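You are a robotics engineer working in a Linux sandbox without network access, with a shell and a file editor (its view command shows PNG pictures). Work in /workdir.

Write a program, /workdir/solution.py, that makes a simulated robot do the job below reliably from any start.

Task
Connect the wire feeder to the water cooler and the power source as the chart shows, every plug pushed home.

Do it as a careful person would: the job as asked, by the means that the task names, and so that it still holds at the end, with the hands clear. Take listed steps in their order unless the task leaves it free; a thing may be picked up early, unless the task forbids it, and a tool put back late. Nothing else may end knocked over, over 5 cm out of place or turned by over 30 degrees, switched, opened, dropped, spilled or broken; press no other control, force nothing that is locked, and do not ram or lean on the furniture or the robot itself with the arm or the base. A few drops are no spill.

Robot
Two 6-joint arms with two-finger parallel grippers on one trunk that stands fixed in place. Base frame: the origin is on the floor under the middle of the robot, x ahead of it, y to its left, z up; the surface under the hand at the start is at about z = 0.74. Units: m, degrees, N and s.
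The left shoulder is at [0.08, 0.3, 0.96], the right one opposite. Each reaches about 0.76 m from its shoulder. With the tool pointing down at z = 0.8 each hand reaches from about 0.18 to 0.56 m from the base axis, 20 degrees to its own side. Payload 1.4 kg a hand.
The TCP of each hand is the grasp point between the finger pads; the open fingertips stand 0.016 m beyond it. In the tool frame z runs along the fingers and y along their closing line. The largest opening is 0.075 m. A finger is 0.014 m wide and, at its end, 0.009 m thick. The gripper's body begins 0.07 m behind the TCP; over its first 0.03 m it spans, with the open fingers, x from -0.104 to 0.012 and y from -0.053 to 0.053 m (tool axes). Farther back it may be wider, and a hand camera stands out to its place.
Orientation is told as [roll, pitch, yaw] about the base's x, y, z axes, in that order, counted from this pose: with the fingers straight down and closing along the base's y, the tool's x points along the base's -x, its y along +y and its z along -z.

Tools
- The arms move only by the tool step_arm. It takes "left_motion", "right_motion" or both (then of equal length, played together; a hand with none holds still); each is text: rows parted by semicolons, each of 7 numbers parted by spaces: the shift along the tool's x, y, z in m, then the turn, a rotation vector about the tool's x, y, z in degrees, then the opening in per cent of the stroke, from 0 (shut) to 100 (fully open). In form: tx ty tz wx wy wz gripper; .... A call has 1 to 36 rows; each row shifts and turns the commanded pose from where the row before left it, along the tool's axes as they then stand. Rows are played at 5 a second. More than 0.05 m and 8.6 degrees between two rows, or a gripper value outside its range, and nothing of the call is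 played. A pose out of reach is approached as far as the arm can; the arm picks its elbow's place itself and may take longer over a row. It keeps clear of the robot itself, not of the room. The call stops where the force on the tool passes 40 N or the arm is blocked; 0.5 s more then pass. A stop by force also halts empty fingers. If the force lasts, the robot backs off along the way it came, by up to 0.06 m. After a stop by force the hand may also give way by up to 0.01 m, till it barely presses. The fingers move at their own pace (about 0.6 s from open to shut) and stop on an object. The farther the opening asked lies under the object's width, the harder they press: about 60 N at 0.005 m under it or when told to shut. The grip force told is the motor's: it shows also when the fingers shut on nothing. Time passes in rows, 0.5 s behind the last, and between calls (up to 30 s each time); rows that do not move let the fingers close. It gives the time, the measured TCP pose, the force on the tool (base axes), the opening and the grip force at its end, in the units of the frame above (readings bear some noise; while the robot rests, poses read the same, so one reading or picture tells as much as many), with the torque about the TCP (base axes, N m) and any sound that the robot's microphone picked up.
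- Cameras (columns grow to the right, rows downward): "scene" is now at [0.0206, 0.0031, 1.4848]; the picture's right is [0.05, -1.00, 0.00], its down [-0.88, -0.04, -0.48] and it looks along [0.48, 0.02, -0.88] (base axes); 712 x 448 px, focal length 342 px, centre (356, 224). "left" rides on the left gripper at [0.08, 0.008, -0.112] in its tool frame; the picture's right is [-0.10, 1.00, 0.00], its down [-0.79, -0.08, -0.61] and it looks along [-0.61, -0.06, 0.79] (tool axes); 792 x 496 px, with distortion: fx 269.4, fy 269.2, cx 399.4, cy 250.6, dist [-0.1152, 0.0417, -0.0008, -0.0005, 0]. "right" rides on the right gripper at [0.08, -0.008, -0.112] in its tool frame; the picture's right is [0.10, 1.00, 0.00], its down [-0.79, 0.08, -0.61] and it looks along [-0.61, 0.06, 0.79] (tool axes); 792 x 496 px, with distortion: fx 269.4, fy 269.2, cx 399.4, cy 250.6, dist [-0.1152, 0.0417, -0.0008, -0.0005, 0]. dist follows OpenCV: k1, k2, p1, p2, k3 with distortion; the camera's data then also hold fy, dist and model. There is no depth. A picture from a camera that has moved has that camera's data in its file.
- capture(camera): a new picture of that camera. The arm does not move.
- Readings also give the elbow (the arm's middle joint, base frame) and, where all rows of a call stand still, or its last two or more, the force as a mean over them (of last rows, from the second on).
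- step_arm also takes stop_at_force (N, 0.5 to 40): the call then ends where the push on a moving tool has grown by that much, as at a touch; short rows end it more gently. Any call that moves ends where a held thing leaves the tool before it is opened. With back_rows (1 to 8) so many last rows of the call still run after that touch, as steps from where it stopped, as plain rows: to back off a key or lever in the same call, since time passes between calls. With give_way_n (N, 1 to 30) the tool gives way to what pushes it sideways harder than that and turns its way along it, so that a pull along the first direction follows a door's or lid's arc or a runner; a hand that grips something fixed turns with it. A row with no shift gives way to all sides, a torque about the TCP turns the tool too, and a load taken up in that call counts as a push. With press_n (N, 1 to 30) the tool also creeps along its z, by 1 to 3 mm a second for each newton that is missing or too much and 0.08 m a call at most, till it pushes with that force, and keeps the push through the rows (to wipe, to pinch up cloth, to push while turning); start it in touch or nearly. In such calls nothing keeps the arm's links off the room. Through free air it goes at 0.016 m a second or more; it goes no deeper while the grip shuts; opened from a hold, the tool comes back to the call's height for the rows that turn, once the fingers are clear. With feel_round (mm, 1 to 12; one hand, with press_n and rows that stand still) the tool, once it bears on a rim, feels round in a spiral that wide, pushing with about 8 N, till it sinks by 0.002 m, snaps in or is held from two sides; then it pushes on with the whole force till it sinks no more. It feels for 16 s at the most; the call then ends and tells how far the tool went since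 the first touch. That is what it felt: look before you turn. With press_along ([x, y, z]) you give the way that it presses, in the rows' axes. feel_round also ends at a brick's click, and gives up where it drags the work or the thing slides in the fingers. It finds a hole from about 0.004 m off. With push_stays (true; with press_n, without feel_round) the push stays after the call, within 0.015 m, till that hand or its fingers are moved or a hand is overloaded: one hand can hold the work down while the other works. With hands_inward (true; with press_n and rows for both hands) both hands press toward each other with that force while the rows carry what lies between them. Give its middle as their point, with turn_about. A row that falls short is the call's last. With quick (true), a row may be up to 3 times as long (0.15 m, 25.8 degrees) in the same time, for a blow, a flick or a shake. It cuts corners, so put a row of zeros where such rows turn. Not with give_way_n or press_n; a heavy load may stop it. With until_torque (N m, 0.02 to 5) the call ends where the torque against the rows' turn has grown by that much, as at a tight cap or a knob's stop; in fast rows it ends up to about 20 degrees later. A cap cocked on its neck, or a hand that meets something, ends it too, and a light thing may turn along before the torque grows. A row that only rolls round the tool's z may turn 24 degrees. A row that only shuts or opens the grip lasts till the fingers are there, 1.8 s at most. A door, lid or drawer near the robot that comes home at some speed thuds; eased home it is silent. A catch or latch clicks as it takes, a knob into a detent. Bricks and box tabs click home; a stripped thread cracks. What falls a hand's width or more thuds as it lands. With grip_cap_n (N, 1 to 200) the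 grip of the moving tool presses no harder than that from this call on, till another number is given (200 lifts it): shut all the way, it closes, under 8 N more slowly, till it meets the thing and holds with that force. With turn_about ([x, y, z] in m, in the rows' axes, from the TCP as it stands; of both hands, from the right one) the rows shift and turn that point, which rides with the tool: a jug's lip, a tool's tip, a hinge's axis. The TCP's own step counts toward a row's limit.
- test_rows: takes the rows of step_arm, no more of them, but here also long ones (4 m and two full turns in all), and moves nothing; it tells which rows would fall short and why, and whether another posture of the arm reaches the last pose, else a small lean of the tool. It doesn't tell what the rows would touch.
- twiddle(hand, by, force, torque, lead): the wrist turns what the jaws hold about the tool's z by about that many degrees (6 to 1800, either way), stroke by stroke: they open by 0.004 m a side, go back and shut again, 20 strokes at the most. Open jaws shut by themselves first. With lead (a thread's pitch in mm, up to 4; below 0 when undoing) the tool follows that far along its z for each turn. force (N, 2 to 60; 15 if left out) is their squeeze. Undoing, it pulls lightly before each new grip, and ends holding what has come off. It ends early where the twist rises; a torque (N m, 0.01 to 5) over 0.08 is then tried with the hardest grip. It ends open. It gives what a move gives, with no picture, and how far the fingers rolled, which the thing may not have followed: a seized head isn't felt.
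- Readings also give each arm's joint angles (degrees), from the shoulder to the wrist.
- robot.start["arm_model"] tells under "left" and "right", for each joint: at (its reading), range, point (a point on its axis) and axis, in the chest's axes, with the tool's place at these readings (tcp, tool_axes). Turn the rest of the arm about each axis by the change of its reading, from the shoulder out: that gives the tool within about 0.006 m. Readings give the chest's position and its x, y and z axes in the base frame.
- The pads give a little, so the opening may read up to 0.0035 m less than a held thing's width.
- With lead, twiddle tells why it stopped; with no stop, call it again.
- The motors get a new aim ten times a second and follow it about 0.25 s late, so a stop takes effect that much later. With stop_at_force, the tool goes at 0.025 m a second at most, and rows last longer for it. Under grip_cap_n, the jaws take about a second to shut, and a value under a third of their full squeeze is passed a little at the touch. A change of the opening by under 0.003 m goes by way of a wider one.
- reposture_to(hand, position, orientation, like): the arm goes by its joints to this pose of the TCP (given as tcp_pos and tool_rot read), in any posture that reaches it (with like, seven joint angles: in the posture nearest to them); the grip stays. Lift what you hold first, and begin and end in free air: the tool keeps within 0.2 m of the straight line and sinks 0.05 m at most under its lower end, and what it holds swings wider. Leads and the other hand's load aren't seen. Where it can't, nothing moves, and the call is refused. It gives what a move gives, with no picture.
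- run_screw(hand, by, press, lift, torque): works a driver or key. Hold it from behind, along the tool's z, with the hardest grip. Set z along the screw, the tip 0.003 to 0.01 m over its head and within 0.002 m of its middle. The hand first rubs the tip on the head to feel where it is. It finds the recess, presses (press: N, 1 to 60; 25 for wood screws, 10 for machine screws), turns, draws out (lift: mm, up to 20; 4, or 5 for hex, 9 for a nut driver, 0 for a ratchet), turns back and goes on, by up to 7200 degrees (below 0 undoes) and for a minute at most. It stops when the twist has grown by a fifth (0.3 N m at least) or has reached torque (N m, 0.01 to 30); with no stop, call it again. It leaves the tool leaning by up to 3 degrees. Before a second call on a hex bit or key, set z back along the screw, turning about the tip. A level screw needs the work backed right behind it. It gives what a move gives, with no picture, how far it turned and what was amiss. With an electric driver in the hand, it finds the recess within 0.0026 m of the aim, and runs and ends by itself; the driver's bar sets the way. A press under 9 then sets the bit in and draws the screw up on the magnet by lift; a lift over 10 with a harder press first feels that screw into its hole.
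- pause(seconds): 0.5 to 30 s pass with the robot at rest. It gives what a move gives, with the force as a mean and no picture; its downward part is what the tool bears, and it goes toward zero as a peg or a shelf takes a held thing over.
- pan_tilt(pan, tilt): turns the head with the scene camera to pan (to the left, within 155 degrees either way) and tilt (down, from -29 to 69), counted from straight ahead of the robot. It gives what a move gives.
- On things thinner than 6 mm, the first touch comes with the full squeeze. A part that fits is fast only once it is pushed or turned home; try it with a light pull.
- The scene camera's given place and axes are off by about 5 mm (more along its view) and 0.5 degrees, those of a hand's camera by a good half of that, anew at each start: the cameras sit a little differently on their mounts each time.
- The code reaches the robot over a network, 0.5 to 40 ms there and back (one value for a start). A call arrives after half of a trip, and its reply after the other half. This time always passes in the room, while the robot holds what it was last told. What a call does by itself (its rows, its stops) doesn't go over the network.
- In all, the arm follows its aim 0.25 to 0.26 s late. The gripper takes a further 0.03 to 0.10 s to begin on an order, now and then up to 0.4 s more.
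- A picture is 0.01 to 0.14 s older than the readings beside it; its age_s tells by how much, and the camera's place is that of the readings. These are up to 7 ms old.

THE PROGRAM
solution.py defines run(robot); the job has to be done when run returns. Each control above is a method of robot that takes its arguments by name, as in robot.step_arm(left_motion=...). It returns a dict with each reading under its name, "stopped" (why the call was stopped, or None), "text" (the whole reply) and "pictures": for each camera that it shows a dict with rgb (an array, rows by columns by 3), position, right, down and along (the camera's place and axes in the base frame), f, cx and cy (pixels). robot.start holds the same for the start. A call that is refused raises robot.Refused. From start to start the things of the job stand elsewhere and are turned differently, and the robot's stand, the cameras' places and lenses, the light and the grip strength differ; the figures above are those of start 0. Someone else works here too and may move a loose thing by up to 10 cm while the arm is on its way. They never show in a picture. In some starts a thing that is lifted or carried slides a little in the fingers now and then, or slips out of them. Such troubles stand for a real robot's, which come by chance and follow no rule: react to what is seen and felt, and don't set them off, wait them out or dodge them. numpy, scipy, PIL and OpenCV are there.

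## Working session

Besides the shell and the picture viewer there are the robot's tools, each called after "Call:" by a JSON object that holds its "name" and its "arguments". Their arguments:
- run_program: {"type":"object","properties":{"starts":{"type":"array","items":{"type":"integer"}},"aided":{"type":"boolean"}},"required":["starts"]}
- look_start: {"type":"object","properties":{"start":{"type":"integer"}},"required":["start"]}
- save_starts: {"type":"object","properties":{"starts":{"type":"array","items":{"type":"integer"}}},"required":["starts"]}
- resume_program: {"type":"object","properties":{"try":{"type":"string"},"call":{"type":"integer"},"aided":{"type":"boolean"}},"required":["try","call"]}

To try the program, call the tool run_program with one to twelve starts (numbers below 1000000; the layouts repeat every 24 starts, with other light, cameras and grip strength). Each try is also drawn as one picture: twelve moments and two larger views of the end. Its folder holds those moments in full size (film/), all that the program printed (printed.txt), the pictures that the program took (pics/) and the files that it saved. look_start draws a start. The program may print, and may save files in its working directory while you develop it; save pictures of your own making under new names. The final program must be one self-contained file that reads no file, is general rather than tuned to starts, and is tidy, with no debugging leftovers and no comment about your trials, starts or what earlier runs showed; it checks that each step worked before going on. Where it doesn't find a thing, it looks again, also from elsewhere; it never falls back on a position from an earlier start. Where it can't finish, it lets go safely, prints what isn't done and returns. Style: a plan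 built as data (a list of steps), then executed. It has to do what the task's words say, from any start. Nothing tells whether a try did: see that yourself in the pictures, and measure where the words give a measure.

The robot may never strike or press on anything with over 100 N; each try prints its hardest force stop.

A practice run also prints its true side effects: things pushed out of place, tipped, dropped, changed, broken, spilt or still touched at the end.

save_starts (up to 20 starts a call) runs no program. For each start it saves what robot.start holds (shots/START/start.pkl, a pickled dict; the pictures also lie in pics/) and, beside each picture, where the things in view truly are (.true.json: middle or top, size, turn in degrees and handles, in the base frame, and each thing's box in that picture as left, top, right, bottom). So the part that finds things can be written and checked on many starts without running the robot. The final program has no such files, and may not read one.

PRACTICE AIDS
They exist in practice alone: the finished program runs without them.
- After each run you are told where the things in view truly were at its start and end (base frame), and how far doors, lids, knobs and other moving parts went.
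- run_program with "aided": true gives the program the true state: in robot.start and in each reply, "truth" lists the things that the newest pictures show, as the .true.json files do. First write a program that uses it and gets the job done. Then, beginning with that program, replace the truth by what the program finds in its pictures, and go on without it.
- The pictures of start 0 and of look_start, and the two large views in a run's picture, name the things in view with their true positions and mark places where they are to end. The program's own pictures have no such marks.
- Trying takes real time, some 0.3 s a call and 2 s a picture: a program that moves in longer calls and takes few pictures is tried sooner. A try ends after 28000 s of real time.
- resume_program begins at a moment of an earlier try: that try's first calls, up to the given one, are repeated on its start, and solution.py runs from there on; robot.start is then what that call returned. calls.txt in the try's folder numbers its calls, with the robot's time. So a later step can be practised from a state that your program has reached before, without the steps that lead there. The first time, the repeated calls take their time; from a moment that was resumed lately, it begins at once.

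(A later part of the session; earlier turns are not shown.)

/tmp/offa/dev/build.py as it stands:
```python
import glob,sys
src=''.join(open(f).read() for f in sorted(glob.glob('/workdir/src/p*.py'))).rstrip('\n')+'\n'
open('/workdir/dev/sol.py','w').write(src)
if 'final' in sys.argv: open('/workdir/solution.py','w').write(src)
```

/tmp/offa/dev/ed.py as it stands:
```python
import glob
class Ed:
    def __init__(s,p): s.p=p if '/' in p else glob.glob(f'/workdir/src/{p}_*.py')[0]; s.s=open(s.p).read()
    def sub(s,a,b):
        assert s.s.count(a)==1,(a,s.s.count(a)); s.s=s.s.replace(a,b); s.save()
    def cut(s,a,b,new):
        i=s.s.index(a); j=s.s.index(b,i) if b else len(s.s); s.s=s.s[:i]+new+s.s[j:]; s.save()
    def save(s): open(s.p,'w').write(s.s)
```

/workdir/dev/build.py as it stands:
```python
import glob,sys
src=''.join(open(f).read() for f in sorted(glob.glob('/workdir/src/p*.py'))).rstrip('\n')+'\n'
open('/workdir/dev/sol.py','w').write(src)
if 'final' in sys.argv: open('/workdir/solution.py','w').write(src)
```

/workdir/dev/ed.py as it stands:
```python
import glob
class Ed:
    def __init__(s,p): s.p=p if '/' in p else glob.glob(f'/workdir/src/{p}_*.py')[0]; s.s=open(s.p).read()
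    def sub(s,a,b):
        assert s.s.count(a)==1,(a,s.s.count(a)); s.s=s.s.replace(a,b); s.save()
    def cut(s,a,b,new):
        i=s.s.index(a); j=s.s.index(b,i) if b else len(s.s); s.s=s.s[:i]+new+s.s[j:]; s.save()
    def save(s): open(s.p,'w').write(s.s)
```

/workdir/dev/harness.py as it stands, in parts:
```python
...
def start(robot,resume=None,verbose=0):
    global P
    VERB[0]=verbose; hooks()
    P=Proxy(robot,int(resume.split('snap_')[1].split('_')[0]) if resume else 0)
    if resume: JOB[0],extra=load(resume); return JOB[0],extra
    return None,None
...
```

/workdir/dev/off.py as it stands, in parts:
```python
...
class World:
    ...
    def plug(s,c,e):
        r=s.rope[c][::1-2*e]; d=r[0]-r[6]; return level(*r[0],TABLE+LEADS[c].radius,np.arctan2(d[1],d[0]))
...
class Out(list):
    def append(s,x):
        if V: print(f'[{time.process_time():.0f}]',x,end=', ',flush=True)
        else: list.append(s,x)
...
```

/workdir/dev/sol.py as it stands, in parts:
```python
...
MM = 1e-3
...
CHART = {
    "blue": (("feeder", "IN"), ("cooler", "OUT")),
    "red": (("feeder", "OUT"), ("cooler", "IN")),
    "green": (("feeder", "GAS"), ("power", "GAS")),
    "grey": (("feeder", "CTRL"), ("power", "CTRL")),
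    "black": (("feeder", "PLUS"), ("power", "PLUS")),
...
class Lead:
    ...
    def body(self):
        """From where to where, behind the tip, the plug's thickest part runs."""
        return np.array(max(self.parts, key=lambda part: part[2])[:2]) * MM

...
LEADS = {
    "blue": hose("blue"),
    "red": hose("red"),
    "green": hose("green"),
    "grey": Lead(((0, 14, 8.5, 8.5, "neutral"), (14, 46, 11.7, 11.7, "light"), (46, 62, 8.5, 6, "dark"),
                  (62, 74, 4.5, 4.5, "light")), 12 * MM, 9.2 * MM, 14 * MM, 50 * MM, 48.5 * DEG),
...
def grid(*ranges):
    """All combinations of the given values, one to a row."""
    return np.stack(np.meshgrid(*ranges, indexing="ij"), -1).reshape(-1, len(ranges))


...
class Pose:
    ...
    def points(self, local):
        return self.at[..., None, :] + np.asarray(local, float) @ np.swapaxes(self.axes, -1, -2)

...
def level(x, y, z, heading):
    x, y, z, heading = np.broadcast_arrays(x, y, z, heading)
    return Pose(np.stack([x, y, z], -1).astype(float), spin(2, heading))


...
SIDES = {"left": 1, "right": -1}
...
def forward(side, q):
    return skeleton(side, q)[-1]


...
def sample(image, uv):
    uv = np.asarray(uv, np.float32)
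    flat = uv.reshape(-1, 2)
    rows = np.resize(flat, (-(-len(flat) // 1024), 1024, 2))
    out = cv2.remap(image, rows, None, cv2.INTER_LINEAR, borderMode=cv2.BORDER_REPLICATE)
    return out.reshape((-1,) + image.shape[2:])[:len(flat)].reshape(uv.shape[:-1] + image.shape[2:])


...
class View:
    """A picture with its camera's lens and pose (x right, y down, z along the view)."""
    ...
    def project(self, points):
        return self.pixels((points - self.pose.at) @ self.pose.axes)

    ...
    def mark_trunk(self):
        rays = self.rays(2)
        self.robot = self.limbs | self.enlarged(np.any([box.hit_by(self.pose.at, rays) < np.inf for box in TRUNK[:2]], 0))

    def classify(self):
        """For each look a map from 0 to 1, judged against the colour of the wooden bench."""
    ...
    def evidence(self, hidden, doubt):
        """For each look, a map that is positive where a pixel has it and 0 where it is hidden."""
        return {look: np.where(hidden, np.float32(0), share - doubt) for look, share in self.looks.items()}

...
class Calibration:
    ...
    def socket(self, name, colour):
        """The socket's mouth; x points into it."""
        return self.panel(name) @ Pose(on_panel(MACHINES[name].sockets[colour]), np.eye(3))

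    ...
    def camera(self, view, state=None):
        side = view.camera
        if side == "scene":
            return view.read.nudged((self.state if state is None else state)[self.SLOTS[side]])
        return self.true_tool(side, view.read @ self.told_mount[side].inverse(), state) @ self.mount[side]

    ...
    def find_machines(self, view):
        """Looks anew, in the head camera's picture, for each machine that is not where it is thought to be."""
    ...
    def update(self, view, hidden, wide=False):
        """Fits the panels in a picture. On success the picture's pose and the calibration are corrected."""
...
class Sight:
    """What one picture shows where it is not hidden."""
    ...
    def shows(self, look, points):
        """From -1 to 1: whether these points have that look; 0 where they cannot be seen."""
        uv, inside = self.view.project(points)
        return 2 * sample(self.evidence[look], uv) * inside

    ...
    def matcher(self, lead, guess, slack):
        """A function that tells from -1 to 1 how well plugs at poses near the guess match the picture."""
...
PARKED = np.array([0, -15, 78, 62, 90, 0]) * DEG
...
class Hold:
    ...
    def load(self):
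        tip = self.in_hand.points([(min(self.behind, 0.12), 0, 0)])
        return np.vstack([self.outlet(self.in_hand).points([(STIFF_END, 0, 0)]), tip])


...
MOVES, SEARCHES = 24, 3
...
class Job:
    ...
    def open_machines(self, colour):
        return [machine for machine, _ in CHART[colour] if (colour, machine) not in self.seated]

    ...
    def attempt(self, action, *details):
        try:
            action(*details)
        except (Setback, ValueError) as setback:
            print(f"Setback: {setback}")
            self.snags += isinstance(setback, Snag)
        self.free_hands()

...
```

```bash
cd /workdir; cat src/p3_calib.py; cat runs/046_start134/pics/382_scene.json; nproc
```

```text
# ------------------------------------------------------------------------------ machines and calibration


def panel_edges(design):
    """The dark-to-bright edges on a front panel, as pairs of points in the panel's frame."""
    def circle(u, v, radius, count):
        angle = 2 * np.pi * (np.arange(count)[:, None] + [0, 0.01]) / count
        return on_panel(np.stack([u + radius * np.cos(angle), v + radius * np.sin(angle)], -1))

    def line(*corners):
        return outline(on_panel(corners), 8 * MM)

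    across, low, high = design.screws
    edges = [circle(u, v, RING_RADIUS / MM, 24) for u, v in design.sockets.values()]
    edges += [circle(u, v, 3.3, 8) for u in (-across, across) for v in (low, high)]
    edges += [line((a, c), (b, c), (b, d), (a, d), (a, c)) for a, b, c, d in design.prints]
    a, b, c, _ = design.band
    edges.append(line((a, c), (b, c)))
    if design.paint:
        edges.append(line((a, c), (b, c), (b, -39), (a, -39), (a, c))[round((b - a) / 8):])
    return np.vstack(edges)


def panel_probes(design, from_above):
    """Points on a machine, in its panel's frame, by the look that they have."""
    probes = {look: [] for look in ("blue", "red", "green", "ink", "paper")}
    for colour, place in design.sockets.items():
        if colour != "grey":
            probes[colour if colour != "black" else "ink"] += list(on_panel(place + grid((-9, 9), (-9, 9))))
    a, b, c, d = design.band
    probes["ink"] += list(on_panel(grid(np.linspace(a + 6, b - 6, 6), [c + 3, d - 3])))
    probes["paper"] += list(on_panel(grid(np.linspace(a + 15, b - 15, 5), [-29])))
    probes["paper"] += list(on_panel(grid([a + 8, b - 8], [30, 70])))
    if from_above and design.paint:
        half = design.width / 2 - 0.02
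        probes[design.paint] += list(grid((0.02, 0.08, 0.14), (-half, half), [design.top - SOCKET_ROW]))
    return {look: np.array(points) for look, points in probes.items() if points}


EDGES = {name: panel_edges(design) for name, design in MACHINES.items()}


def panel_at(places):
    """The frames of panels at places given as (x, y, heading)."""
    return level(places[..., 0], places[..., 1], SOCKET_ROW, places[..., 2])


def machine_match(view, name, evidence, panels):
    """How much the picture looks like a machine with its panel at these poses in the camera's frame."""
    total = 0
    for look, points in panel_probes(MACHINES[name], view.camera == "scene").items():
        uv, inside = view.pixels(panels.points(points))
        total = total + (sample(evidence[look], uv) * inside).sum(-1)
    return total


class Calibration:
    """A Kalman filter for the machines' places and for the errors of the cameras and the joints.

    An arm's errors are those of its six joints, and that of its hand's place in the first posture.
    """

    SLOTS = {"cooler": slice(0, 3), "feeder": slice(3, 6), "power": slice(6, 9), "scene": slice(9, 15),
             "left": slice(15, 24), "right": slice(24, 33)}
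    MACHINE_SPREAD = [0.02, 0.02, 5 * DEG]
    SCENE_SPREAD = [0.004, 0.004, 0.008, 0.6 * DEG, 0.6 * DEG, 0.6 * DEG]
    ARM_SAG = [0, 0.5 * DEG, 0.7 * DEG, 0, 0, 0, 0.001, 0, -0.002]
    ARM_SPREAD = [0.5 * DEG, 0.5 * DEG, 0.6 * DEG, 3 * DEG, 2 * DEG, 3.5 * DEG, 0.003, 0.003, 0.003]
    ARM_TILT = spin(1, -0.9 * DEG)
    PICTURE_SPREAD = [0.0012] * 3 + [0.35 * DEG] * 3
    MOUNT_SPREAD = np.array([0.003, 0.003, 0.005, 0.2 * DEG, 0.2 * DEG, 0.2 * DEG])

    def __init__(self, first_tools, mounts):
        self.first_tool = dict(first_tools)
        self.first_joints = {side: backward(side, tool) for side, tool in first_tools.items()}
        self.told_mount, self.mount = dict(mounts), dict(mounts)
        self.state = np.r_[np.zeros(15), self.ARM_SAG * 2]
        self.covariance = np.diag(np.square(self.MACHINE_SPREAD * 3 + self.SCENE_SPREAD + self.ARM_SPREAD * 2))

    def panel(self, name, state=None):
        return panel_at((self.state if state is None else state)[self.SLOTS[name]])

    @property
    def front(self):
        """The frame of the bench: in front of the feeder's middle, in line with the cooler's panel."""
        feeder, cooler = self.panel("feeder"), self.panel("cooler")
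        middle = feeder.toward(cooler, 0.5)
        return middle @ level((middle.inverse() @ cooler).at[0], (middle.inverse() @ feeder).at[1], 0, 0)

    def socket(self, name, colour):
        """The socket's mouth; x points into it."""
        return self.panel(name) @ Pose(on_panel(MACHINES[name].sockets[colour]), np.eye(3))

    def stand(self, side, state=None):
        """The frame in which an arm's model holds."""
        error = (self.state if state is None else state)[self.SLOTS[side]]
        hand = forward(side, self.first_joints[side] + error[:6]).at
        return Pose(self.first_tool[side].at + error[6:] - self.ARM_TILT @ hand, self.ARM_TILT)

    def true_joints(self, side, read, state=None):
        return backward(side, read) + (self.state if state is None else state)[self.SLOTS[side]][:6]

    def read_joints(self, side, q):
        return q - self.state[self.SLOTS[side]][:6]

    def tool(self, side, q, state=None):
        return self.stand(side, state) @ forward(side, q)

    def joints(self, side, tool):
        return backward(side, self.stand(side).inverse() @ tool)

    def true_tool(self, side, read, state=None):
        return self.tool(side, self.true_joints(side, read, state), state)

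    def read_tool(self, side, tool):
        return forward(side, self.read_joints(side, self.joints(side, tool)))

    def balls(self, side, q, opening):
        centres, radii = arm_balls(side, q, opening)
        return self.stand(side).points(centres), radii

    def camera(self, view, state=None):
        side = view.camera
        if side == "scene":
            return view.read.nudged((self.state if state is None else state)[self.SLOTS[side]])
        return self.true_tool(side, view.read @ self.told_mount[side].inverse(), state) @ self.mount[side]

    def fit_mount(self, view, opening):
        """Finds where a hand's camera really sits from the outline of its open fingers."""
        finger = outline(FINGER_OUTLINE + [0, opening / 2, 0], 3.5 * MM)
        edges = np.vstack([finger[:, ::-1], finger * [1, -1, 1]])
        told = self.told_mount[view.camera]

        def edges_at(x):
            mount = told.nudged(x)
            return (edges - mount.at) @ mount.axes

        fits = [fit_edges(view, edges_at, np.diag(self.MOUNT_SPREAD ** -2), np.r_[x, y, 0, 0, 0, 0], (8, 6, 4, 3, 2))
                for x, y in grid((-0.002, 0.002), (-0.002, 0.002))]
        x, _, matched, _ = max(fits, key=lambda fit: fit[2])
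        if matched > 0.6 * len(edges):
            self.mount[view.camera] = told.nudged(x)
        return matched > 0.6 * len(edges)

    def fitted(self, view, name, guess, spans):
        """Fits a machine's place to a picture. Returns how many of its edge points match, how many are in view, and the place."""
        def edges_at(x):
            return (view.pose.inverse() @ panel_at(guess + x)).points(EDGES[name])

        x, _, matched, visible = fit_edges(view, edges_at, np.diag(np.power(self.MACHINE_SPREAD, -2)), np.zeros(3), spans, view.robot)
        return matched, visible, guess + x

    def put_machine(self, name, place):
        slot = self.SLOTS[name]
        self.state[slot] = place
        self.covariance[slot], self.covariance[:, slot] = 0, 0
        self.covariance[slot, slot] = np.diag(np.square(self.MACHINE_SPREAD))

    def find_machines(self, view):
        """Looks anew, in the head camera's picture, for each machine that is not where it is thought to be."""
        evidence = view.evidence(view.robot, 0.2)
        spans = (4, 3, 2, 2)
        for name, way in (("feeder", 0), ("cooler", 1), ("power", -1)):
            def score(places):
                return machine_match(view, name, evidence, view.pose.inverse() @ panel_at(places))

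            matched = self.fitted(view, name, self.state[self.SLOTS[name]], spans)[0]
            if matched < 0.6 * len(EDGES[name]):
                starts = self.places_beside_feeder(name, way) if way else grid(
                    np.arange(0.2, 0.75, 0.012), np.arange(-0.55, 0.55, 0.015), np.arange(-60, 61, 8) * DEG)
                best = starts[np.argsort(-score(starts))[:60]]
                guesses = [climb(score, some, [0.008, 0.008, 3 * DEG])[0] for some in (best, *best[::12])]
                better, _, place = max((self.fitted(view, name, guess, spans) for guess in guesses), key=lambda fit: fit[0])
                if better > 1.2 * matched:
                    self.put_machine(name, place)

    def follow(self, view, name):
        """Notes where a machine has got to if a picture shows that it has been nudged. Returns whether it has."""
        last = self.state[self.SLOTS[name]].copy()
        matched, visible, _ = self.fitted(view, name, last, (2,))
        if visible < 50 or matched > 0.55 * visible:
            return False
        nudges = grid((-0.01, 0, 0.01), (-0.01, 0, 0.01), np.array([-5, 0, 5]) * DEG)
        better, _, place = max((self.fitted(view, name, last + nudge, (8, 6, 4, 3, 2)) for nudge in nudges), key=lambda fit: fit[0])
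        nudged = better > max(1.5 * matched, 0.55 * visible)
        if nudged:
            self.put_machine(name, place)
        return nudged

    def places_beside_feeder(self, name, way):
        feeder = self.panel("feeder")
        apart = (MACHINES["feeder"].width + MACHINES[name].width) / 2
        near = grid(np.arange(-0.12, 0.12, 0.008), way * (apart + np.arange(0, 0.18, 0.008)), np.arange(-24, 25, 4) * DEG)
        return np.column_stack([feeder.points(near * [1, 1, 0])[:, :2], near[:, 2] + feeder.heading])

    def update(self, view, hidden, wide=False):
        """Fits the panels in a picture. On success the picture's pose and the calibration are corrected."""
        spread = np.array(self.PICTURE_SPREAD) * (0.3 if view.camera == "scene" else 3 if wide else 1)
        prior = np.diag(np.r_[np.zeros(33), spread ** 2])
        prior[:33, :33] = self.covariance
        view.pose = self.camera(view)
        shown = {}
        for name, edges in EDGES.items():
            panel = self.panel(name)
            facing = unit(panel.points(edges[:, 0]) - view.pose.at) @ panel.ahead > 0.2
            shown[name] = edges[facing & (view.project(panel.points(edges[:, 0]))[1] | wide)]
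        if sum(len(edges) for edges in shown.values()) < 40:
            return False

        def camera_at(x):
            return self.camera(view, self.state + x[:33]).nudged(x[33:])

        def edges_at(x):
            back = camera_at(x).inverse()
            return np.vstack([(back @ self.panel(name, self.state + x[:33])).points(edges)
                              for name, edges in shown.items()])

        start = self.rough_fit(view, camera_at, prior) if wide else np.zeros(39)
        spans = (4, 3, 3, 2, 2) if view.camera == "scene" else (10, 8, 6, 4, 3, 2, 2)
        x, information, matched, visible = fit_edges(view, edges_at, np.linalg.inv(prior), start, spans, hidden)
        if matched < max(30, 0.4 * visible) or x @ np.linalg.solve(prior, x) > 60:
            return False
        view.pose = camera_at(x)
        self.state = self.state + x[:33]
        self.covariance = np.linalg.inv(information)[:33, :33] + np.diag([0.0003 ** 2] * 33)
        return True

    def rough_fit(self, view, camera_at, prior):
        """A first guess for update from the panels' colours, while the joints' errors are still unknown."""
        back = view.pose.inverse()
        changes = [back @ camera_at(1e-5 * e) for e in np.eye(39)]
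        slope = np.array([np.r_[change.at, turn_vector(change.axes)] for change in changes]).T / 1e-5
        root = np.linalg.cholesky(slope @ prior @ slope.T)
        evidence = view.evidence(view.robot, 0.2)

        def score(x):
            cameras = view.pose.nudged(x @ root.T).inverse()
            return (sum(machine_match(view, name, evidence, cameras @ self.panel(name)) for name in MACHINES)
                    - 0.3 * (x ** 2).sum(1))

        best, _ = climb(score, 1.3 * RANDOM.normal(size=(3000, 6)), 0.35, rounds=9, brood=40)
        return prior @ slope.T @ np.linalg.solve(root.T, best)

    def boxes(self, seated):
        """The machines with their handles and knobs, and the plugs that sit in them with the start of their cables."""
        boxes = []
        for colour, name in seated:
            lead = LEADS[colour]
            boxes.append(Box(self.socket(name, colour), (lead.pin - lead.length - STIFF_END, -lead.radius, -lead.radius),
                             (0, lead.radius, lead.radius)))
        for name, design in MACHINES.items():
            panel, half, top = self.panel(name), design.width / 2, design.top - SOCKET_ROW
            boxes.append(Box(panel, (0, -half, -0.1), (design.depth, half, top)))
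            boxes.append(Box(panel, (0.04, -0.015, top), (design.depth - 0.04, 0.015, top + 0.045)))
            for knob in on_panel(design.knobs) if design.knobs else ():
                boxes.append(Box(panel, knob - [0.022, 0.017, 0.017], knob + [0, 0.017, 0.017]))
        return boxes


{"position": [0.019, -0.0073, 1.4837], "right": [-0.1113, -0.9938, 0.0], "down": [-0.8811, 0.0987, -0.4625], "along": [0.4596, -0.0515, -0.8866], "f": 345.7, "cx": 356.0, "cy": 224.0, "age_s": 0.137}2
```

```bash
cd /workdir; cat > dev/se.py <<'E'
"""scene pictures of the last runs -> pickled (view pose, panels)"""
import sys,pickle,glob,json,os; sys.path.insert(0,'/workdir/dev')
os.environ['OMP_NUM_THREADS']='1'; os.environ['OPENBLAS_NUM_THREADS']='1'
import sol; from sol import *
from PIL import Image
from multiprocessing import Pool
S0=pickle.load(open('/workdir/shots/0/start.pkl','rb'))
class R:
    Refused=Exception; start=S0
def pic(f):
    p=json.load(open(f[:-3]+'json')); p['rgb']=np.array(Image.open(f).convert('RGB')); return p
def view(f):
    v=View('scene',pic(f)); v.mark_trunk(); v.classify(); return v
def one(d):
    C=Job(R()).calibration; out=[]
    for f in sorted(glob.glob(d+'/pics/*_scene.png'))[1:]:
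        v=view(f); v.pose=C.camera(v); C.find_machines(v); ok=C.update(v,v.robot)
        out.append((f,ok,v.pose,C.state.copy()))
    return out
if __name__=='__main__':
    ds=sorted(glob.glob('/workdir/runs/04[56]_start*'))
    with Pool(2) as p: r=p.map(one,ds,1)
    pickle.dump(r,open('/workdir/dev/se.pkl','wb')); print([(len(x),sum(y[1] for y in x)) for x in r])
E
time python3 dev/se.py
```

```text
[(12, 12), (11, 11), (11, 11), (10, 10), (18, 18), (12, 12), (11, 11), (11, 11), (11, 11), (11, 11), (15, 15), (11, 11), (1, 1), (11, 11), (11, 11), (11, 11), (14, 14), (11, 11), (11, 11), (11, 11), (11, 11), (12, 12), (11, 11), (11, 11)]
real	1m36.595s
user	2m54.447s
sys	0m3.834s
```

```bash
cd /workdir; cat > dev/se2.py <<'E'
import sys; sys.path.insert(0,'/workdir/dev')
from se import *
from PIL import ImageDraw
D=pickle.load(open('/workdir/dev/se.pkl','rb'))
C=Job(R()).calibration
def feats(v,colour,m):
    lead=LEADS[colour]; plug=C.socket(m,colour)@level(lead.pin,0,0,0)
    s=Sight(v,v.evidence(v.robot,0.5)); out=[]
    for front,back,a,b,look in lead.parts[1:]:
        pts=plug.points(grid(-np.linspace(front+3,back-3,4)*MM,[-0.3*a*MM,0,0.3*a*MM],[0.3*a*MM]))
        out.append(s.shows(look,pts).mean())
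    s2=Sight(v)
    return out+[s.matcher(lead,plug,0.003)(plug[None])[0], s2.matcher(lead,plug,0.003)(plug[None])[0]]
rows=[]
for run in D:
    for k,(f,ok,pose,state) in enumerate(run):
        if k not in (1,len(run)-1,len(run)-2,len(run)-4,len(run)-5,len(run)-7): continue
        v=view(f); v.pose=pose; C.state=state
        for colour in LEADS:
            for m,_ in CHART[colour]:
                uv=v.project(C.socket(m,colour).points([(-0.02,0,0)]))[0][0]
                x,y=np.rint(uv).astype(int); crop=v.rgb[y-20:y+24,x-18:x+18].astype(np.uint8)
                rows.append((f,colour,m,feats(v,colour,m),crop))
pickle.dump(rows,open('/workdir/dev/se2.pkl','wb'))
E
time python3 dev/se2.py; cat > dev/se3.py <<'E'
import pickle,sys,numpy as np
from PIL import Image,ImageDraw
rows=pickle.load(open('/workdir/dev/se2.pkl','rb'))
import collections
for c in ('blue','red','green','grey','black'):
    F=np.array([r[3] for r in rows if r[1]==c])
    for j in range(F.shape[1]):
        print(c,j,' '.join(f'{n:3d}' for n in np.histogram(F[:,j],np.linspace(-1.001,1.001,21))[0]))
E
python3 dev/se3.py
```

```text
blue 0 274   1   2   0   1   0   0   0   0   0   0   0   0   0   0   0   0   0   0   0
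blue 1  89  13  44  29  20  10  11   6   8   0   0   0   0   0   0   0   0   0   1  47
blue 2 199   4   8   6   1   1   0   0   0   0   2   8   1   0   0   0   1   4   5  38
blue 3  31  97  51  13  15  17   3   3   0   0   0   0   0   9  39   0   0   0   0   0
blue 4   0   0   5  18  68  68  22   8   9   9   3  15   5   0   7  41   0   0   0   0
red 0 274   2   0   0   0   0   0   1   1   0   0   0   0   0   0   0   0   0   0   0
red 1  76  64  71  32  31   0   0   0   0   0   0   0   0   0   0   0   0   0   0   4
red 2 273   0   0   1   0   0   0   0   0   0   0   0   0   0   0   0   0   0   2   2
red 3  45 134  88   7   0   0   0   0   0   0   0   0   0   1   1   2   0   0   0   0
red 4   0   0   7  41  83 119  20   3   0   1   0   0   0   0   0   3   1   0   0   0
green 0  92   6   4   3   8   7   1   6   1   7  11   6  21  17  24  15  22  12  11   4
green 1  16  19  22  17  17   5   0   0   0   0   0   0   1   0   0   0   0   0   0 181
green 2  96   0   0   0   0   0   0   0   0   0   0   0   0   0   0   0   0   0   4 178
green 3   1  41  51   2   0   1   0   0   1   0   0   0   0   0   4  29  94  54   0   0
green 4   0   0   0   8  24  39  23   1   0   0   2   0   0   0   1   8  65 104   3   0
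grey 0   0   0   0   0   0   0   0   0   0   0   1   2   2   6  58  66  16  18  21  88
grey 1 139   0   0   0   0   0   0   0   0   0   0   0   0   0   0   2   4  10  12 111
grey 2   0   0   0   0   0   0   1   0   0   0   1   2   3   1   3   4  18  16  36 193
grey 3   0   0   0   0   0   0   0   0   0   0   3   2   6  21  73  35   2  15 121   0
grey 4   0   0   0   0   0   0   0   0   0   0   0   0   0   2   1   2   7  30 105 131
black 0   3  13   4   4   7  15   3   3   0   1   0   0   0   0   3   3   8   2   9 200
black 1  47   0   0   1   0   0   0   0   0   1   0   2   0   2   1   0   4   1  13 206
black 2  51   0   1   0   0   0   0   0   0   1   0   2   4   1   2   4   4  33  42 133
black 3   5  13  14  14   0   2   0   0   0   2   2   1   4   7  14  42 122  36   0   0
black 4   0   0   3   4   9   6  16   9   0   0   1   0   0   6   2  33 129  60   0   0
real	1m33.467s
user	1m32.228s
sys	0m0.453s
```

```bash
cd /workdir; cat > dev/se3.py <<'E'
import pickle,sys,numpy as np
from PIL import Image,ImageDraw
rows=pickle.load(open('/workdir/dev/se2.pkl','rb'))
W=Image.new('RGB',(14*110,5*150),(30,30,30)); d=ImageDraw.Draw(W)
for i,c in enumerate(('blue','red','green','grey','black')):
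    rs=[(r[3][1] if c in('blue','red','green') else min(r[3][:2]),r) for r in rows if r[1]==c]; rs.sort(key=lambda x:x[0])
    k=sum(x[0]<-0.15 for x in rs); lo=max(0,k-5)
    for j,(s,r) in enumerate(rs[lo:lo+14]):
        W.paste(Image.fromarray(r[4]).resize((108,132),Image.BICUBIC),(110*j,150*i+16)); d.text((110*j,150*i+2),f'{s:.2f} {r[0].split("start")[1][:3]}/{r[0][-13:-10]}{r[2][0]}',fill=(255,255,0))
W.save('/workdir/dev/g.png')
E
python3 dev/se3.py
```

```text
(no output)
```

View /workdir/dev/g.png

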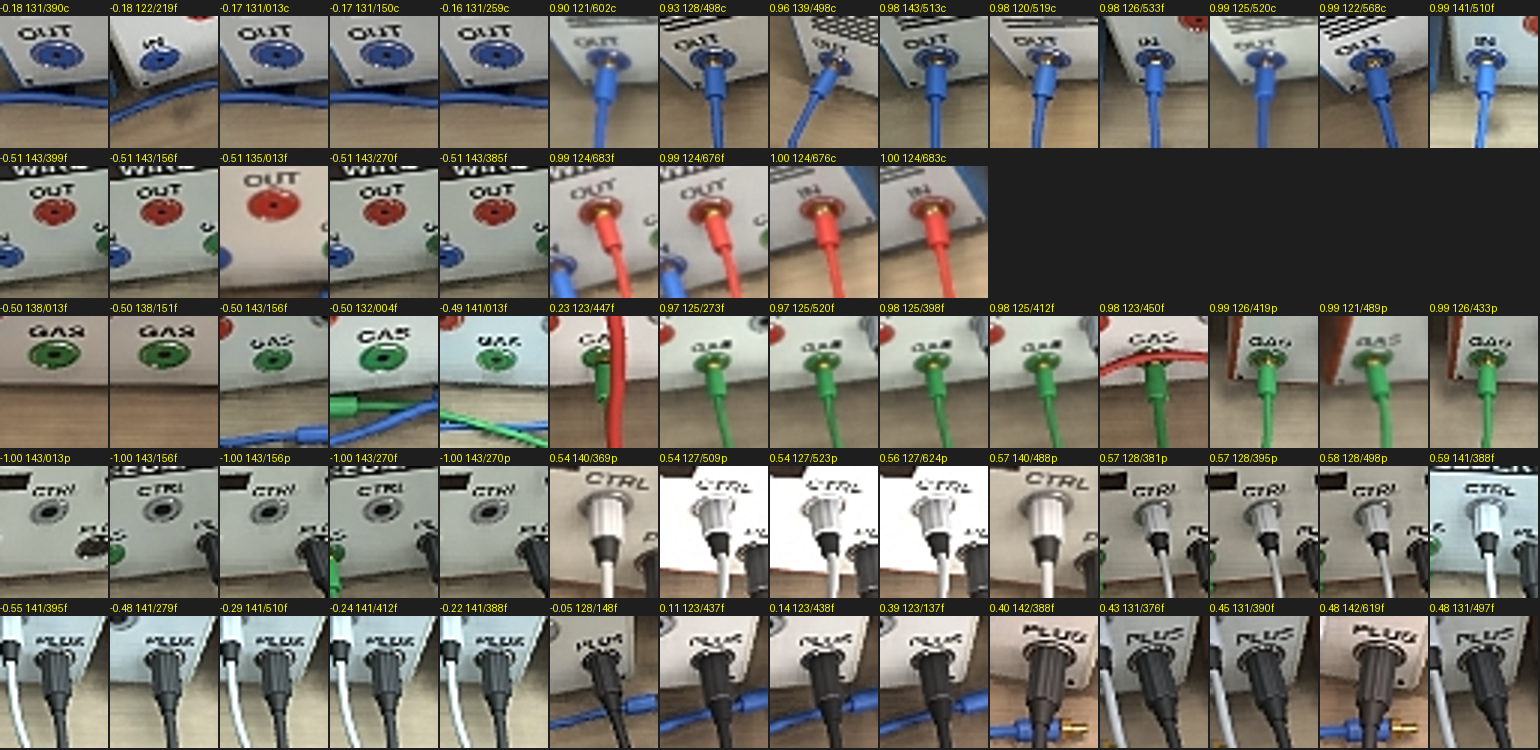

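```bash
cd /workdir; cat > dev/se2.py <<'E'
import sys; sys.path.insert(0,'/workdir/dev')
from se import *
D=pickle.load(open('/workdir/dev/se.pkl','rb'))
C=Job(R()).calibration
def one(run):
    rows=[]
    for k,(f,ok,pose,state) in enumerate(run):
        v=view(f); v.pose=pose; C.state=state
        for colour,lead in LEADS.items():
            for m,_ in CHART[colour]:
                plug=C.socket(m,colour)@level(lead.pin,0,0,0); r=lead.parts[-2][3]*MM
                pts=plug.points(grid(np.arange(0.002,0.0141,0.003)-lead.length,np.linspace(-0.7,0.7,5)*r,[0.3*r]))
                uv=v.project(pts)[0]; F={l:sample(im,uv) for l,im in v.looks.items()}
                x,y=np.rint(v.project(C.socket(m,colour).points([(-0.02,0,0)]))[0][0]).astype(int); crop=v.rgb[y-20:y+24,x-18:x+18].astype(np.uint8)
                rows.append((f,colour,m,F,crop))
    return rows
with Pool(2) as p: rows=sum(p.map(one,D,1),[])
pickle.dump(rows,open('/workdir/dev/se2.pkl','wb'))
E
time python3 dev/se2.py; cat > dev/se3.py <<'E'
import pickle,sys,numpy as np
from PIL import Image,ImageDraw
rows=pickle.load(open('/workdir/dev/se2.pkl','rb'))
LK=dict(blue='blue',red='red',green='green',grey='dark',black='dark')
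V={'own':lambda c,F:F[LK[c]].mean(),'bare':lambda c,F:np.maximum(F['wood'],F['paper']).mean(),'bare2':lambda c,F:np.maximum(F['wood'],F['light']).mean(),'wood':lambda c,F:F['wood'].mean()}
for n,f in V.items():
  for c in LK: print(f'{n:6}{c:6}',' '.join(f'{n:3d}' for n in np.histogram([f(c,r[3]) for r in rows if r[1]==c],np.linspace(-.001,1.001,21))[0]))
W=Image.new('RGB',(14*110,5*150),(30,30,30)); d=ImageDraw.Draw(W)
for i,c in enumerate(LK):
    rs=[(V['own'](c,r[3]),r) for r in rows if r[1]==c]; rs.sort(key=lambda x:x[0])
    k=sum(x[0]<0.2 for x in rs); lo=max(0,k-6)
    for j,(s,r) in enumerate(rs[lo:lo+14]):
        W.paste(Image.fromarray(r[4]).resize((108,132),Image.BICUBIC),(110*j,150*i+16)); d.text((110*j,150*i+2),f'{s:.2f} {V["bare2"](c,r[3]):.2f} {r[0].split("start")[1][:3]}/{r[0][-13:-10]}{r[2][0]}',fill=(255,255,0))
W.save('/workdir/dev/g.png')
E
python3 dev/se3.py
```

```text
own   blue   424   0   0   0   0  10   0   0   0   0  11  18  16   4   7   0   0   0   0  50
own   red    534   0   0   0   0   0   0   0   0   0   0   0   0   0   0   0   0   0   3   3
own   green  266   0   0   0   0   0   0   0   0   1   0   0   0   0   0   0   1   0   0 272
own   grey   354   0   0   0   0   0   0   0   1   0   0   1   0   0   0   7  10  21  29 117
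own   black  143   0   0   0   0   5   1   1   2   1   0   3   4   2   1   6   5  27  71 268
bare  blue    74  33  19   8   2   1   3   1   1   1   0  21  12  13  28  22  75  74 105  47
bare  red     21   4   0   2   1   0   7   1   0   1  13  21  18  19  62  27  30  38  50 225
bare  green  219  21  21  19   5   1   1   0   1   1   1   0   1  10   7  16  32  65  63  56
bare  grey   186   0   0   0   0   0   0   0   0   0   0   0   0   1   3  16  32  44  66 192
bare  black  129 121  81  16  31   6  15   0   4   5   1   0   0   0   0   3   0   1   3 124
bare2 blue    89  10  20   1   1   5   2   4   2   2   3   1  11  11  17  22  19  63 193  64
bare2 red     16   0   0   0   4   2   9   2   0   1  11   1   7  30  10  33  52  60  27 275
bare2 green  274   1   1   4   1   3   1   0   0   0   0   0   3   1   1   7  13  56 121  53
bare2 grey   118  31  20  10   5   0   1   1   0   0   0   0   4   1   9   2   4  11  10 313
bare2 black  125 123  84  20  28   6  16   1   4   1   0   0   1   0   1   2   1   0   3 124
wood  blue   111  12  13   3   1   2   0   8   2  15  19  20  30  36   9  11  73  36  92  47
wood  red    247   7  15   9   3   0  12   7   7  23  32  33  14  15  23  16   9  24  18  26
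wood  green  281   2   2   1   1   0   1   1   1   0  10  15  15   9  33  22  20  28  52  46
wood  grey   464  14  13  10   7  15   4   1   2   6   1   0   3   0   0   0   0   0   0   0
wood  black  136 118  81  19  28   7  16   0   3   1   0   0   0   0   1   2   1   0   3 124
real	0m29.995s
user	0m53.831s
sys	0m0.707s
```

View /workdir/dev/g.png

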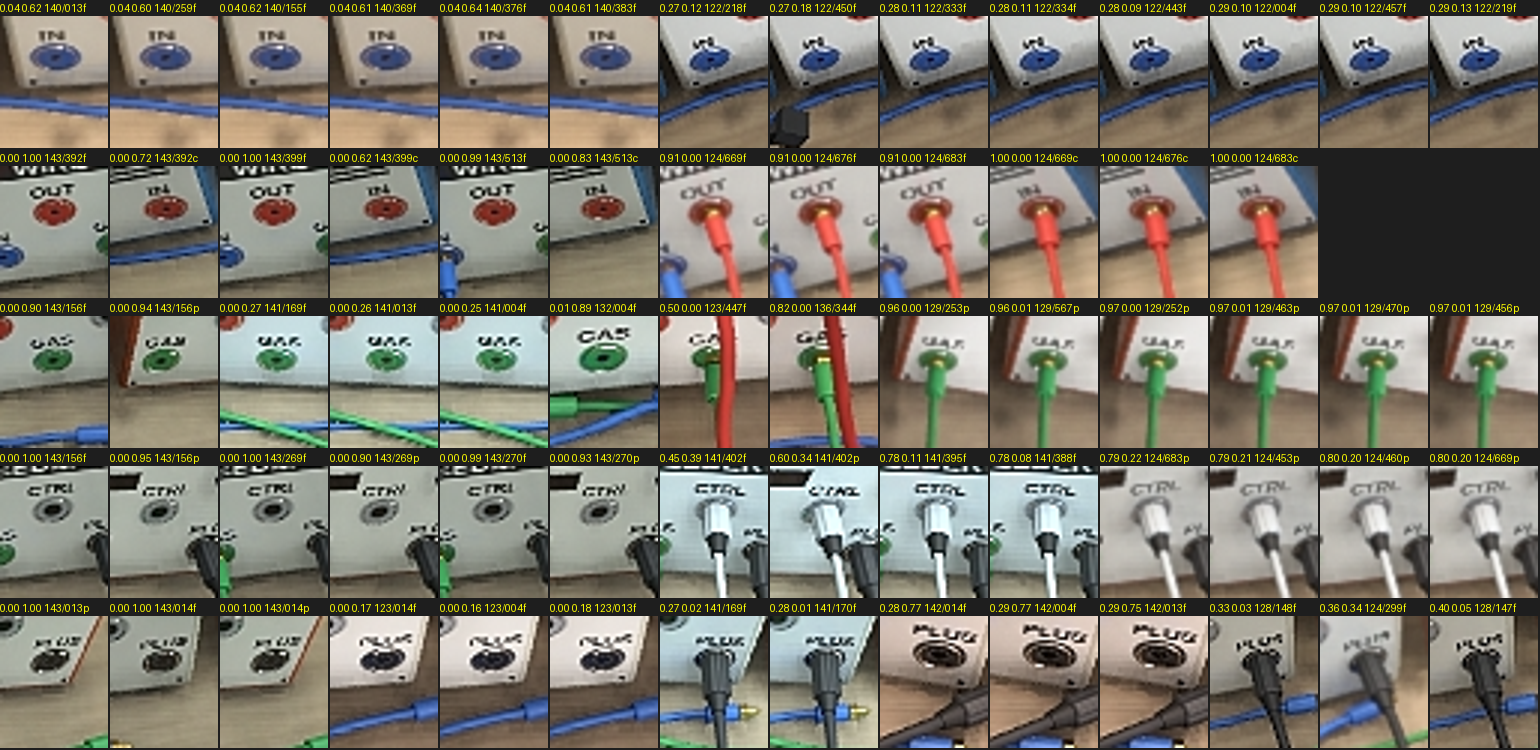

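```bash
cd /workdir; python3 - <<'E'
import sys; sys.path.insert(0,'dev')
from ed import Ed
e=Ed('p4')
e.sub('''def plug_probes(lead):''','''def socket_is_empty(view, lead, socket):
    """Whether the bare panel or bench shows where the rear of a plug in this socket would be."""
    *_, radius, look = lead.parts[-2]
    rear = MM * grid(np.arange(2, 15, 3), np.linspace(-0.7, 0.7, 5) * radius, [0.3 * radius]) + [lead.pin - lead.length, 0, 0]
    uv, inside = view.project(socket.points(rear))
    own, wood, paper = (sample(view.looks[name], uv) for name in (look, "wood", "paper"))
    return inside.all() and not sample(view.robot, uv).any() and own.mean() < 0.1 and np.maximum(wood, paper).mean() > 0.2


def plug_probes(lead):''')
e=Ed('p7')
e.sub('''    def free_hands(self):''','''    def check_sockets(self):
        """Notes each plug that has clicked in but is seen to be out of its socket again."""
        view = self.look("scene")
        for colour, machine in list(self.seated):
            if view.anchored and socket_is_empty(view, LEADS[colour], self.calibration.socket(machine, colour)):
                print(f"The {colour} lead has come out of the {machine}.")
                self.seated.remove((colour, machine))

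    def free_hands(self):''')
e.sub('''        """Brings this lead's plugs into their sockets, unless they sit there."""
        self.tried, self.searches = [], 0
        for _ in range(MOVES):
            if self.searches < SEARCHES and self.open_machines(colour):
                self.attempt(self.next_move, colour)
''','''        """Works on a lead till both its plugs have clicked in and are seen to stay there."""
        self.tried, self.searches = [], 0
        for _ in range(MOVES):
            if not self.open_machines(colour):
                self.check_sockets()
            if self.searches == SEARCHES or not self.open_machines(colour):
                break
            self.attempt(self.next_move, colour)
''')
E
python3 dev/build.py; cat > dev/se4.py <<'E'
import sys; sys.path.insert(0,'/workdir/dev')
from se import *
import collections,time
class Rb(R):
    def capture(s,camera): return {'pictures':{'scene':pic(s.f)}}
def one(d):
    r=Rb(); j=Job(r)
    for s in SIDES: j.body.read[s]=forward(s,PARKED)
    fs=sorted(glob.glob(d+'/pics/*_scene.png')); out=[]
    sol.print=lambda *a:None
    for f in fs[1:]:
        r.f=f; j.seated=[(c,m) for c in ('black','green','grey','blue','red') for m,_ in CHART[c]]; every=list(j.seated)
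        j.check_sockets(); out.append(''.join('#' if e in j.seated else '.' for e in every))
    return d[-3:]+' '+' '.join(out)
with Pool(2) as p:
    for l in p.imap(one,sorted(glob.glob('/workdir/runs/04[56]_start*'))): print(l,flush=True)
E
time python3 dev/se4.py
```

```text
120 .......... .......... .......... .......... ##........ ##........ ####...... ####...... ######.... ######.... ######.... ########..
121 .......... .......... .......... ##........ ##........ ####...... ####...... ######.... ######.#.. ######.... ########..
122 ......##.. ......##.. ......##.. ##....##.. ##....##.. ####..##.. ####..##.. ########.. ########.. ########.. ########..
123 .......... .......... .......... ##........ ##........ ####...... ####...... ####...... ####...... ####......
124 .......... .......... .......... ##........ ##........ ##........ ##........ ##........ ##........ ##........ ##........ ##..##.... ##..##.... ##..##.... ##..####.. ##..###### ##..###### ##..######
125 .......... .......... .......... ##........ ##........ ##........ ####...... ####...... ######.... ######.... ######.... ########..
126 .......#.. .......#.. .......#.. ##.....#.. ##.....#.. ####...#.. ####...#.. ######.... ######.... ######.... ########..
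127 .......... .......... .......... ##........ ##........ ####...... ####...... ######.... ######.... ######.... ########..
128 .......... .......... .......... ##........ ##........ ####...... ####...... ######.... ######.#.. ######.... ########..
129 .......... .......... .......... ##........ ##........ ####...... ####...... ######.... ######.... ######.... ########..
130 .......... .......... .......... ..#....... .......... ##........ ##........ ####...... ####...... ######.... ######.... ######.... ######.... ######.... ########..
131 .......#.. .......#.. .......#.. ##.....#.. ##.....#.. ####...#.. ####...#.. ######.#.. ######.#.. ######.#.. ########..
132 ..........
133 .......... .......... .......... ##........ ##........ ####...... ####...... ######.... ######.... ######.... ########..
134 .......... .......... .......... ##........ ##........ ####...... ####...... ####.#.... ####.#.... ####.#.... ####.###..
135 .......... .......... .......... ###....... ###....... ####...... ####...... ######.... ######.#.. ######.... ########..
136 .......... .......... .......... ##........ ##........ ####...... ####...... ####...... ####...... ######.... ######.... ######.... ######.... ########..
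137 .......... .......... .......... ##........ ##........ ####...... ####...... ######.... ######.... ######.... ########..
138 .......#.. .......#.. .......#.. ##.....#.. ##.....#.. ####...#.. ####...#.. ######.#.. ######.#.. ######.#.. ########..
139 .......... .......... .......... ##........ ##........ ####...... ####...... ######.... ######.... ######.... ########..
140 .......#.# .......#.# .......#.# ##.....#.# ##.....#.# ####...#.# ####...#.# ######.#.# ######.#.# ######.#.# ########..
141 ..#....#.# ..#......# .......... ###....#.# ##.......# ####..##.# ####..##.# ########.# ########.# ########.# ######.#.# ########.#
142 #......... #......... #......... ##........ ##........ ####...... ####...... ######.... ######.... ######.... ########..
143 .......#.. .......#.. .......#.. ##.....#.. ##.....#.. ####...#.. ####...#.. ######.#.. ######.#.. ######.#.. ########..
real	2m6.143s
user	3m9.499s
sys	0m4.300s
```

```bash
cd /workdir; python3 - <<'E'
import sys; sys.path.insert(0,'dev')
from ed import Ed
e=Ed('p1')
e.sub('''hand takes one plug while it hangs, and the plugs are felt into their sockets and pushed till they click.
''','''hand takes one plug while it hangs, and the plugs are felt into their sockets and pushed till they click.
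The head camera then checks that all plugs still sit there.
''')
E
python3 dev/build.py final; cp solution.py old/final_c.py; md5sum solution.py; python3 -c "import ast;ast.parse(open('solution.py').read())"; diff old/final_b.py solution.py | grep -c '^[<>]'
cat > dev/dep.py <<'E'
"""depth of each plug relative to the others of its machine, from the true end positions (x y)"""
import numpy as np,sys
OFF=dict(h=0.0,g=-0.005,k=-0.007)
def res(P,kinds):
    P=np.array(P).reshape(-1,2); d=P[0]-P[-1]; 
    for _ in range(3):
        n=np.array([d[1],-d[0]])/np.hypot(*d); Q=P-np.outer([OFF[k] for k in kinds],n); d=np.linalg.svd(Q-Q.mean(0))[2][0]; d*=np.sign(d[1])
    return np.round((Q-Q.mean(0))@n*1e3,1)
for l in sys.stdin:
    n,f,p=l.split('|'); print(n,'feeder',res(list(map(float,f.split())),'hhhgk'),'power',res(list(map(float,p.split())),'hgk'))
E
python3 dev/dep.py <<'E'
133|.531 .14 .527 .085 .524 .03 .515 -.024 .51 -.079|.493 -.187 .48 -.248 .474 -.31
135|.521 .043 .519 -.012 .52 -.067 .514 -.122 .51 -.178|.507 -.284 .505 -.347 .506 -.408
136|.513 .044 .515 -.012 .517 -.066 .514 -.121 .513 -.177|.533 -.269 .524 -.33 .521 -.392
137|.477 .093 .475 .039 .473 -.016 .465 -.071 .46 -.126|.534 -.232 .512 -.29 .494 -.35
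138|.476 .045 .476 -.01 .476 -.065 .47 -.12 .469 -.175|.472 -.292 .462 -.353 .456 -.414
139|.501 .199 .502 .144 .504 .089 .5 .034 .499 -.021|.501 -.13 .493 -.191 .491 -.253
140|.476 .044 .476 -.01 .476 -.065 .471 -.12 .469 -.175|.494 -.272 .476 -.331 .461 -.392
141|.524 .049 .523 -.006 .522 -.061 .515 -.116 .512 -.171|.536 -.275 .532 -.338 .532 -.399
142|.467 .155 .462 .1 .458 .045 .447 -.009 .441 -.064|.44 -.179 .429 -.24 .423 -.302
143|.541 .01 .538 -.045 .535 -.099 .526 -.154 .52 -.209|.542 -.325 .528 -.386 .518 -.447
E
```

```text
e8d7eba1df36a14ab7077986892473b9  solution.py
27
133 feeder [ 0.2 -0.3  0.2 -0.3  0.2] power [ 0.7 -1.4  0.7]
135 feeder [ 0.2 -1.   0.8  0.6 -0.6] power [ 0. -0.  0.]
136 feeder [-0.2 -0.   0.2  0.4 -0.4] power [ 0.5 -1.   0.5]
137 feeder [-0.4  0.1  0.6  0.1 -0.4] power [ 0.2 -0.5  0.2]
138 feeder [-0.   0.1  0.2 -0.7  0.4] power [ 0.2 -0.3  0.2]
139 feeder [ 0.  -0.3  0.4  0.1 -0.2] power [ 0.5 -1.   0.5]
140 feeder [-0. -0. -0.  0.  0.] power [ 0.1 -0.1  0.1]
141 feeder [-0.2  0.1  0.4 -0.3  0. ] power [ 0.2 -0.3  0.2]
142 feeder [-0.  -0.2  0.6 -0.6  0.2] power [ 0.3 -0.7  0.3]
143 feeder [-0.4  0.1  0.6  0.1 -0.4] power [ 0.2 -0.3  0.2]
```

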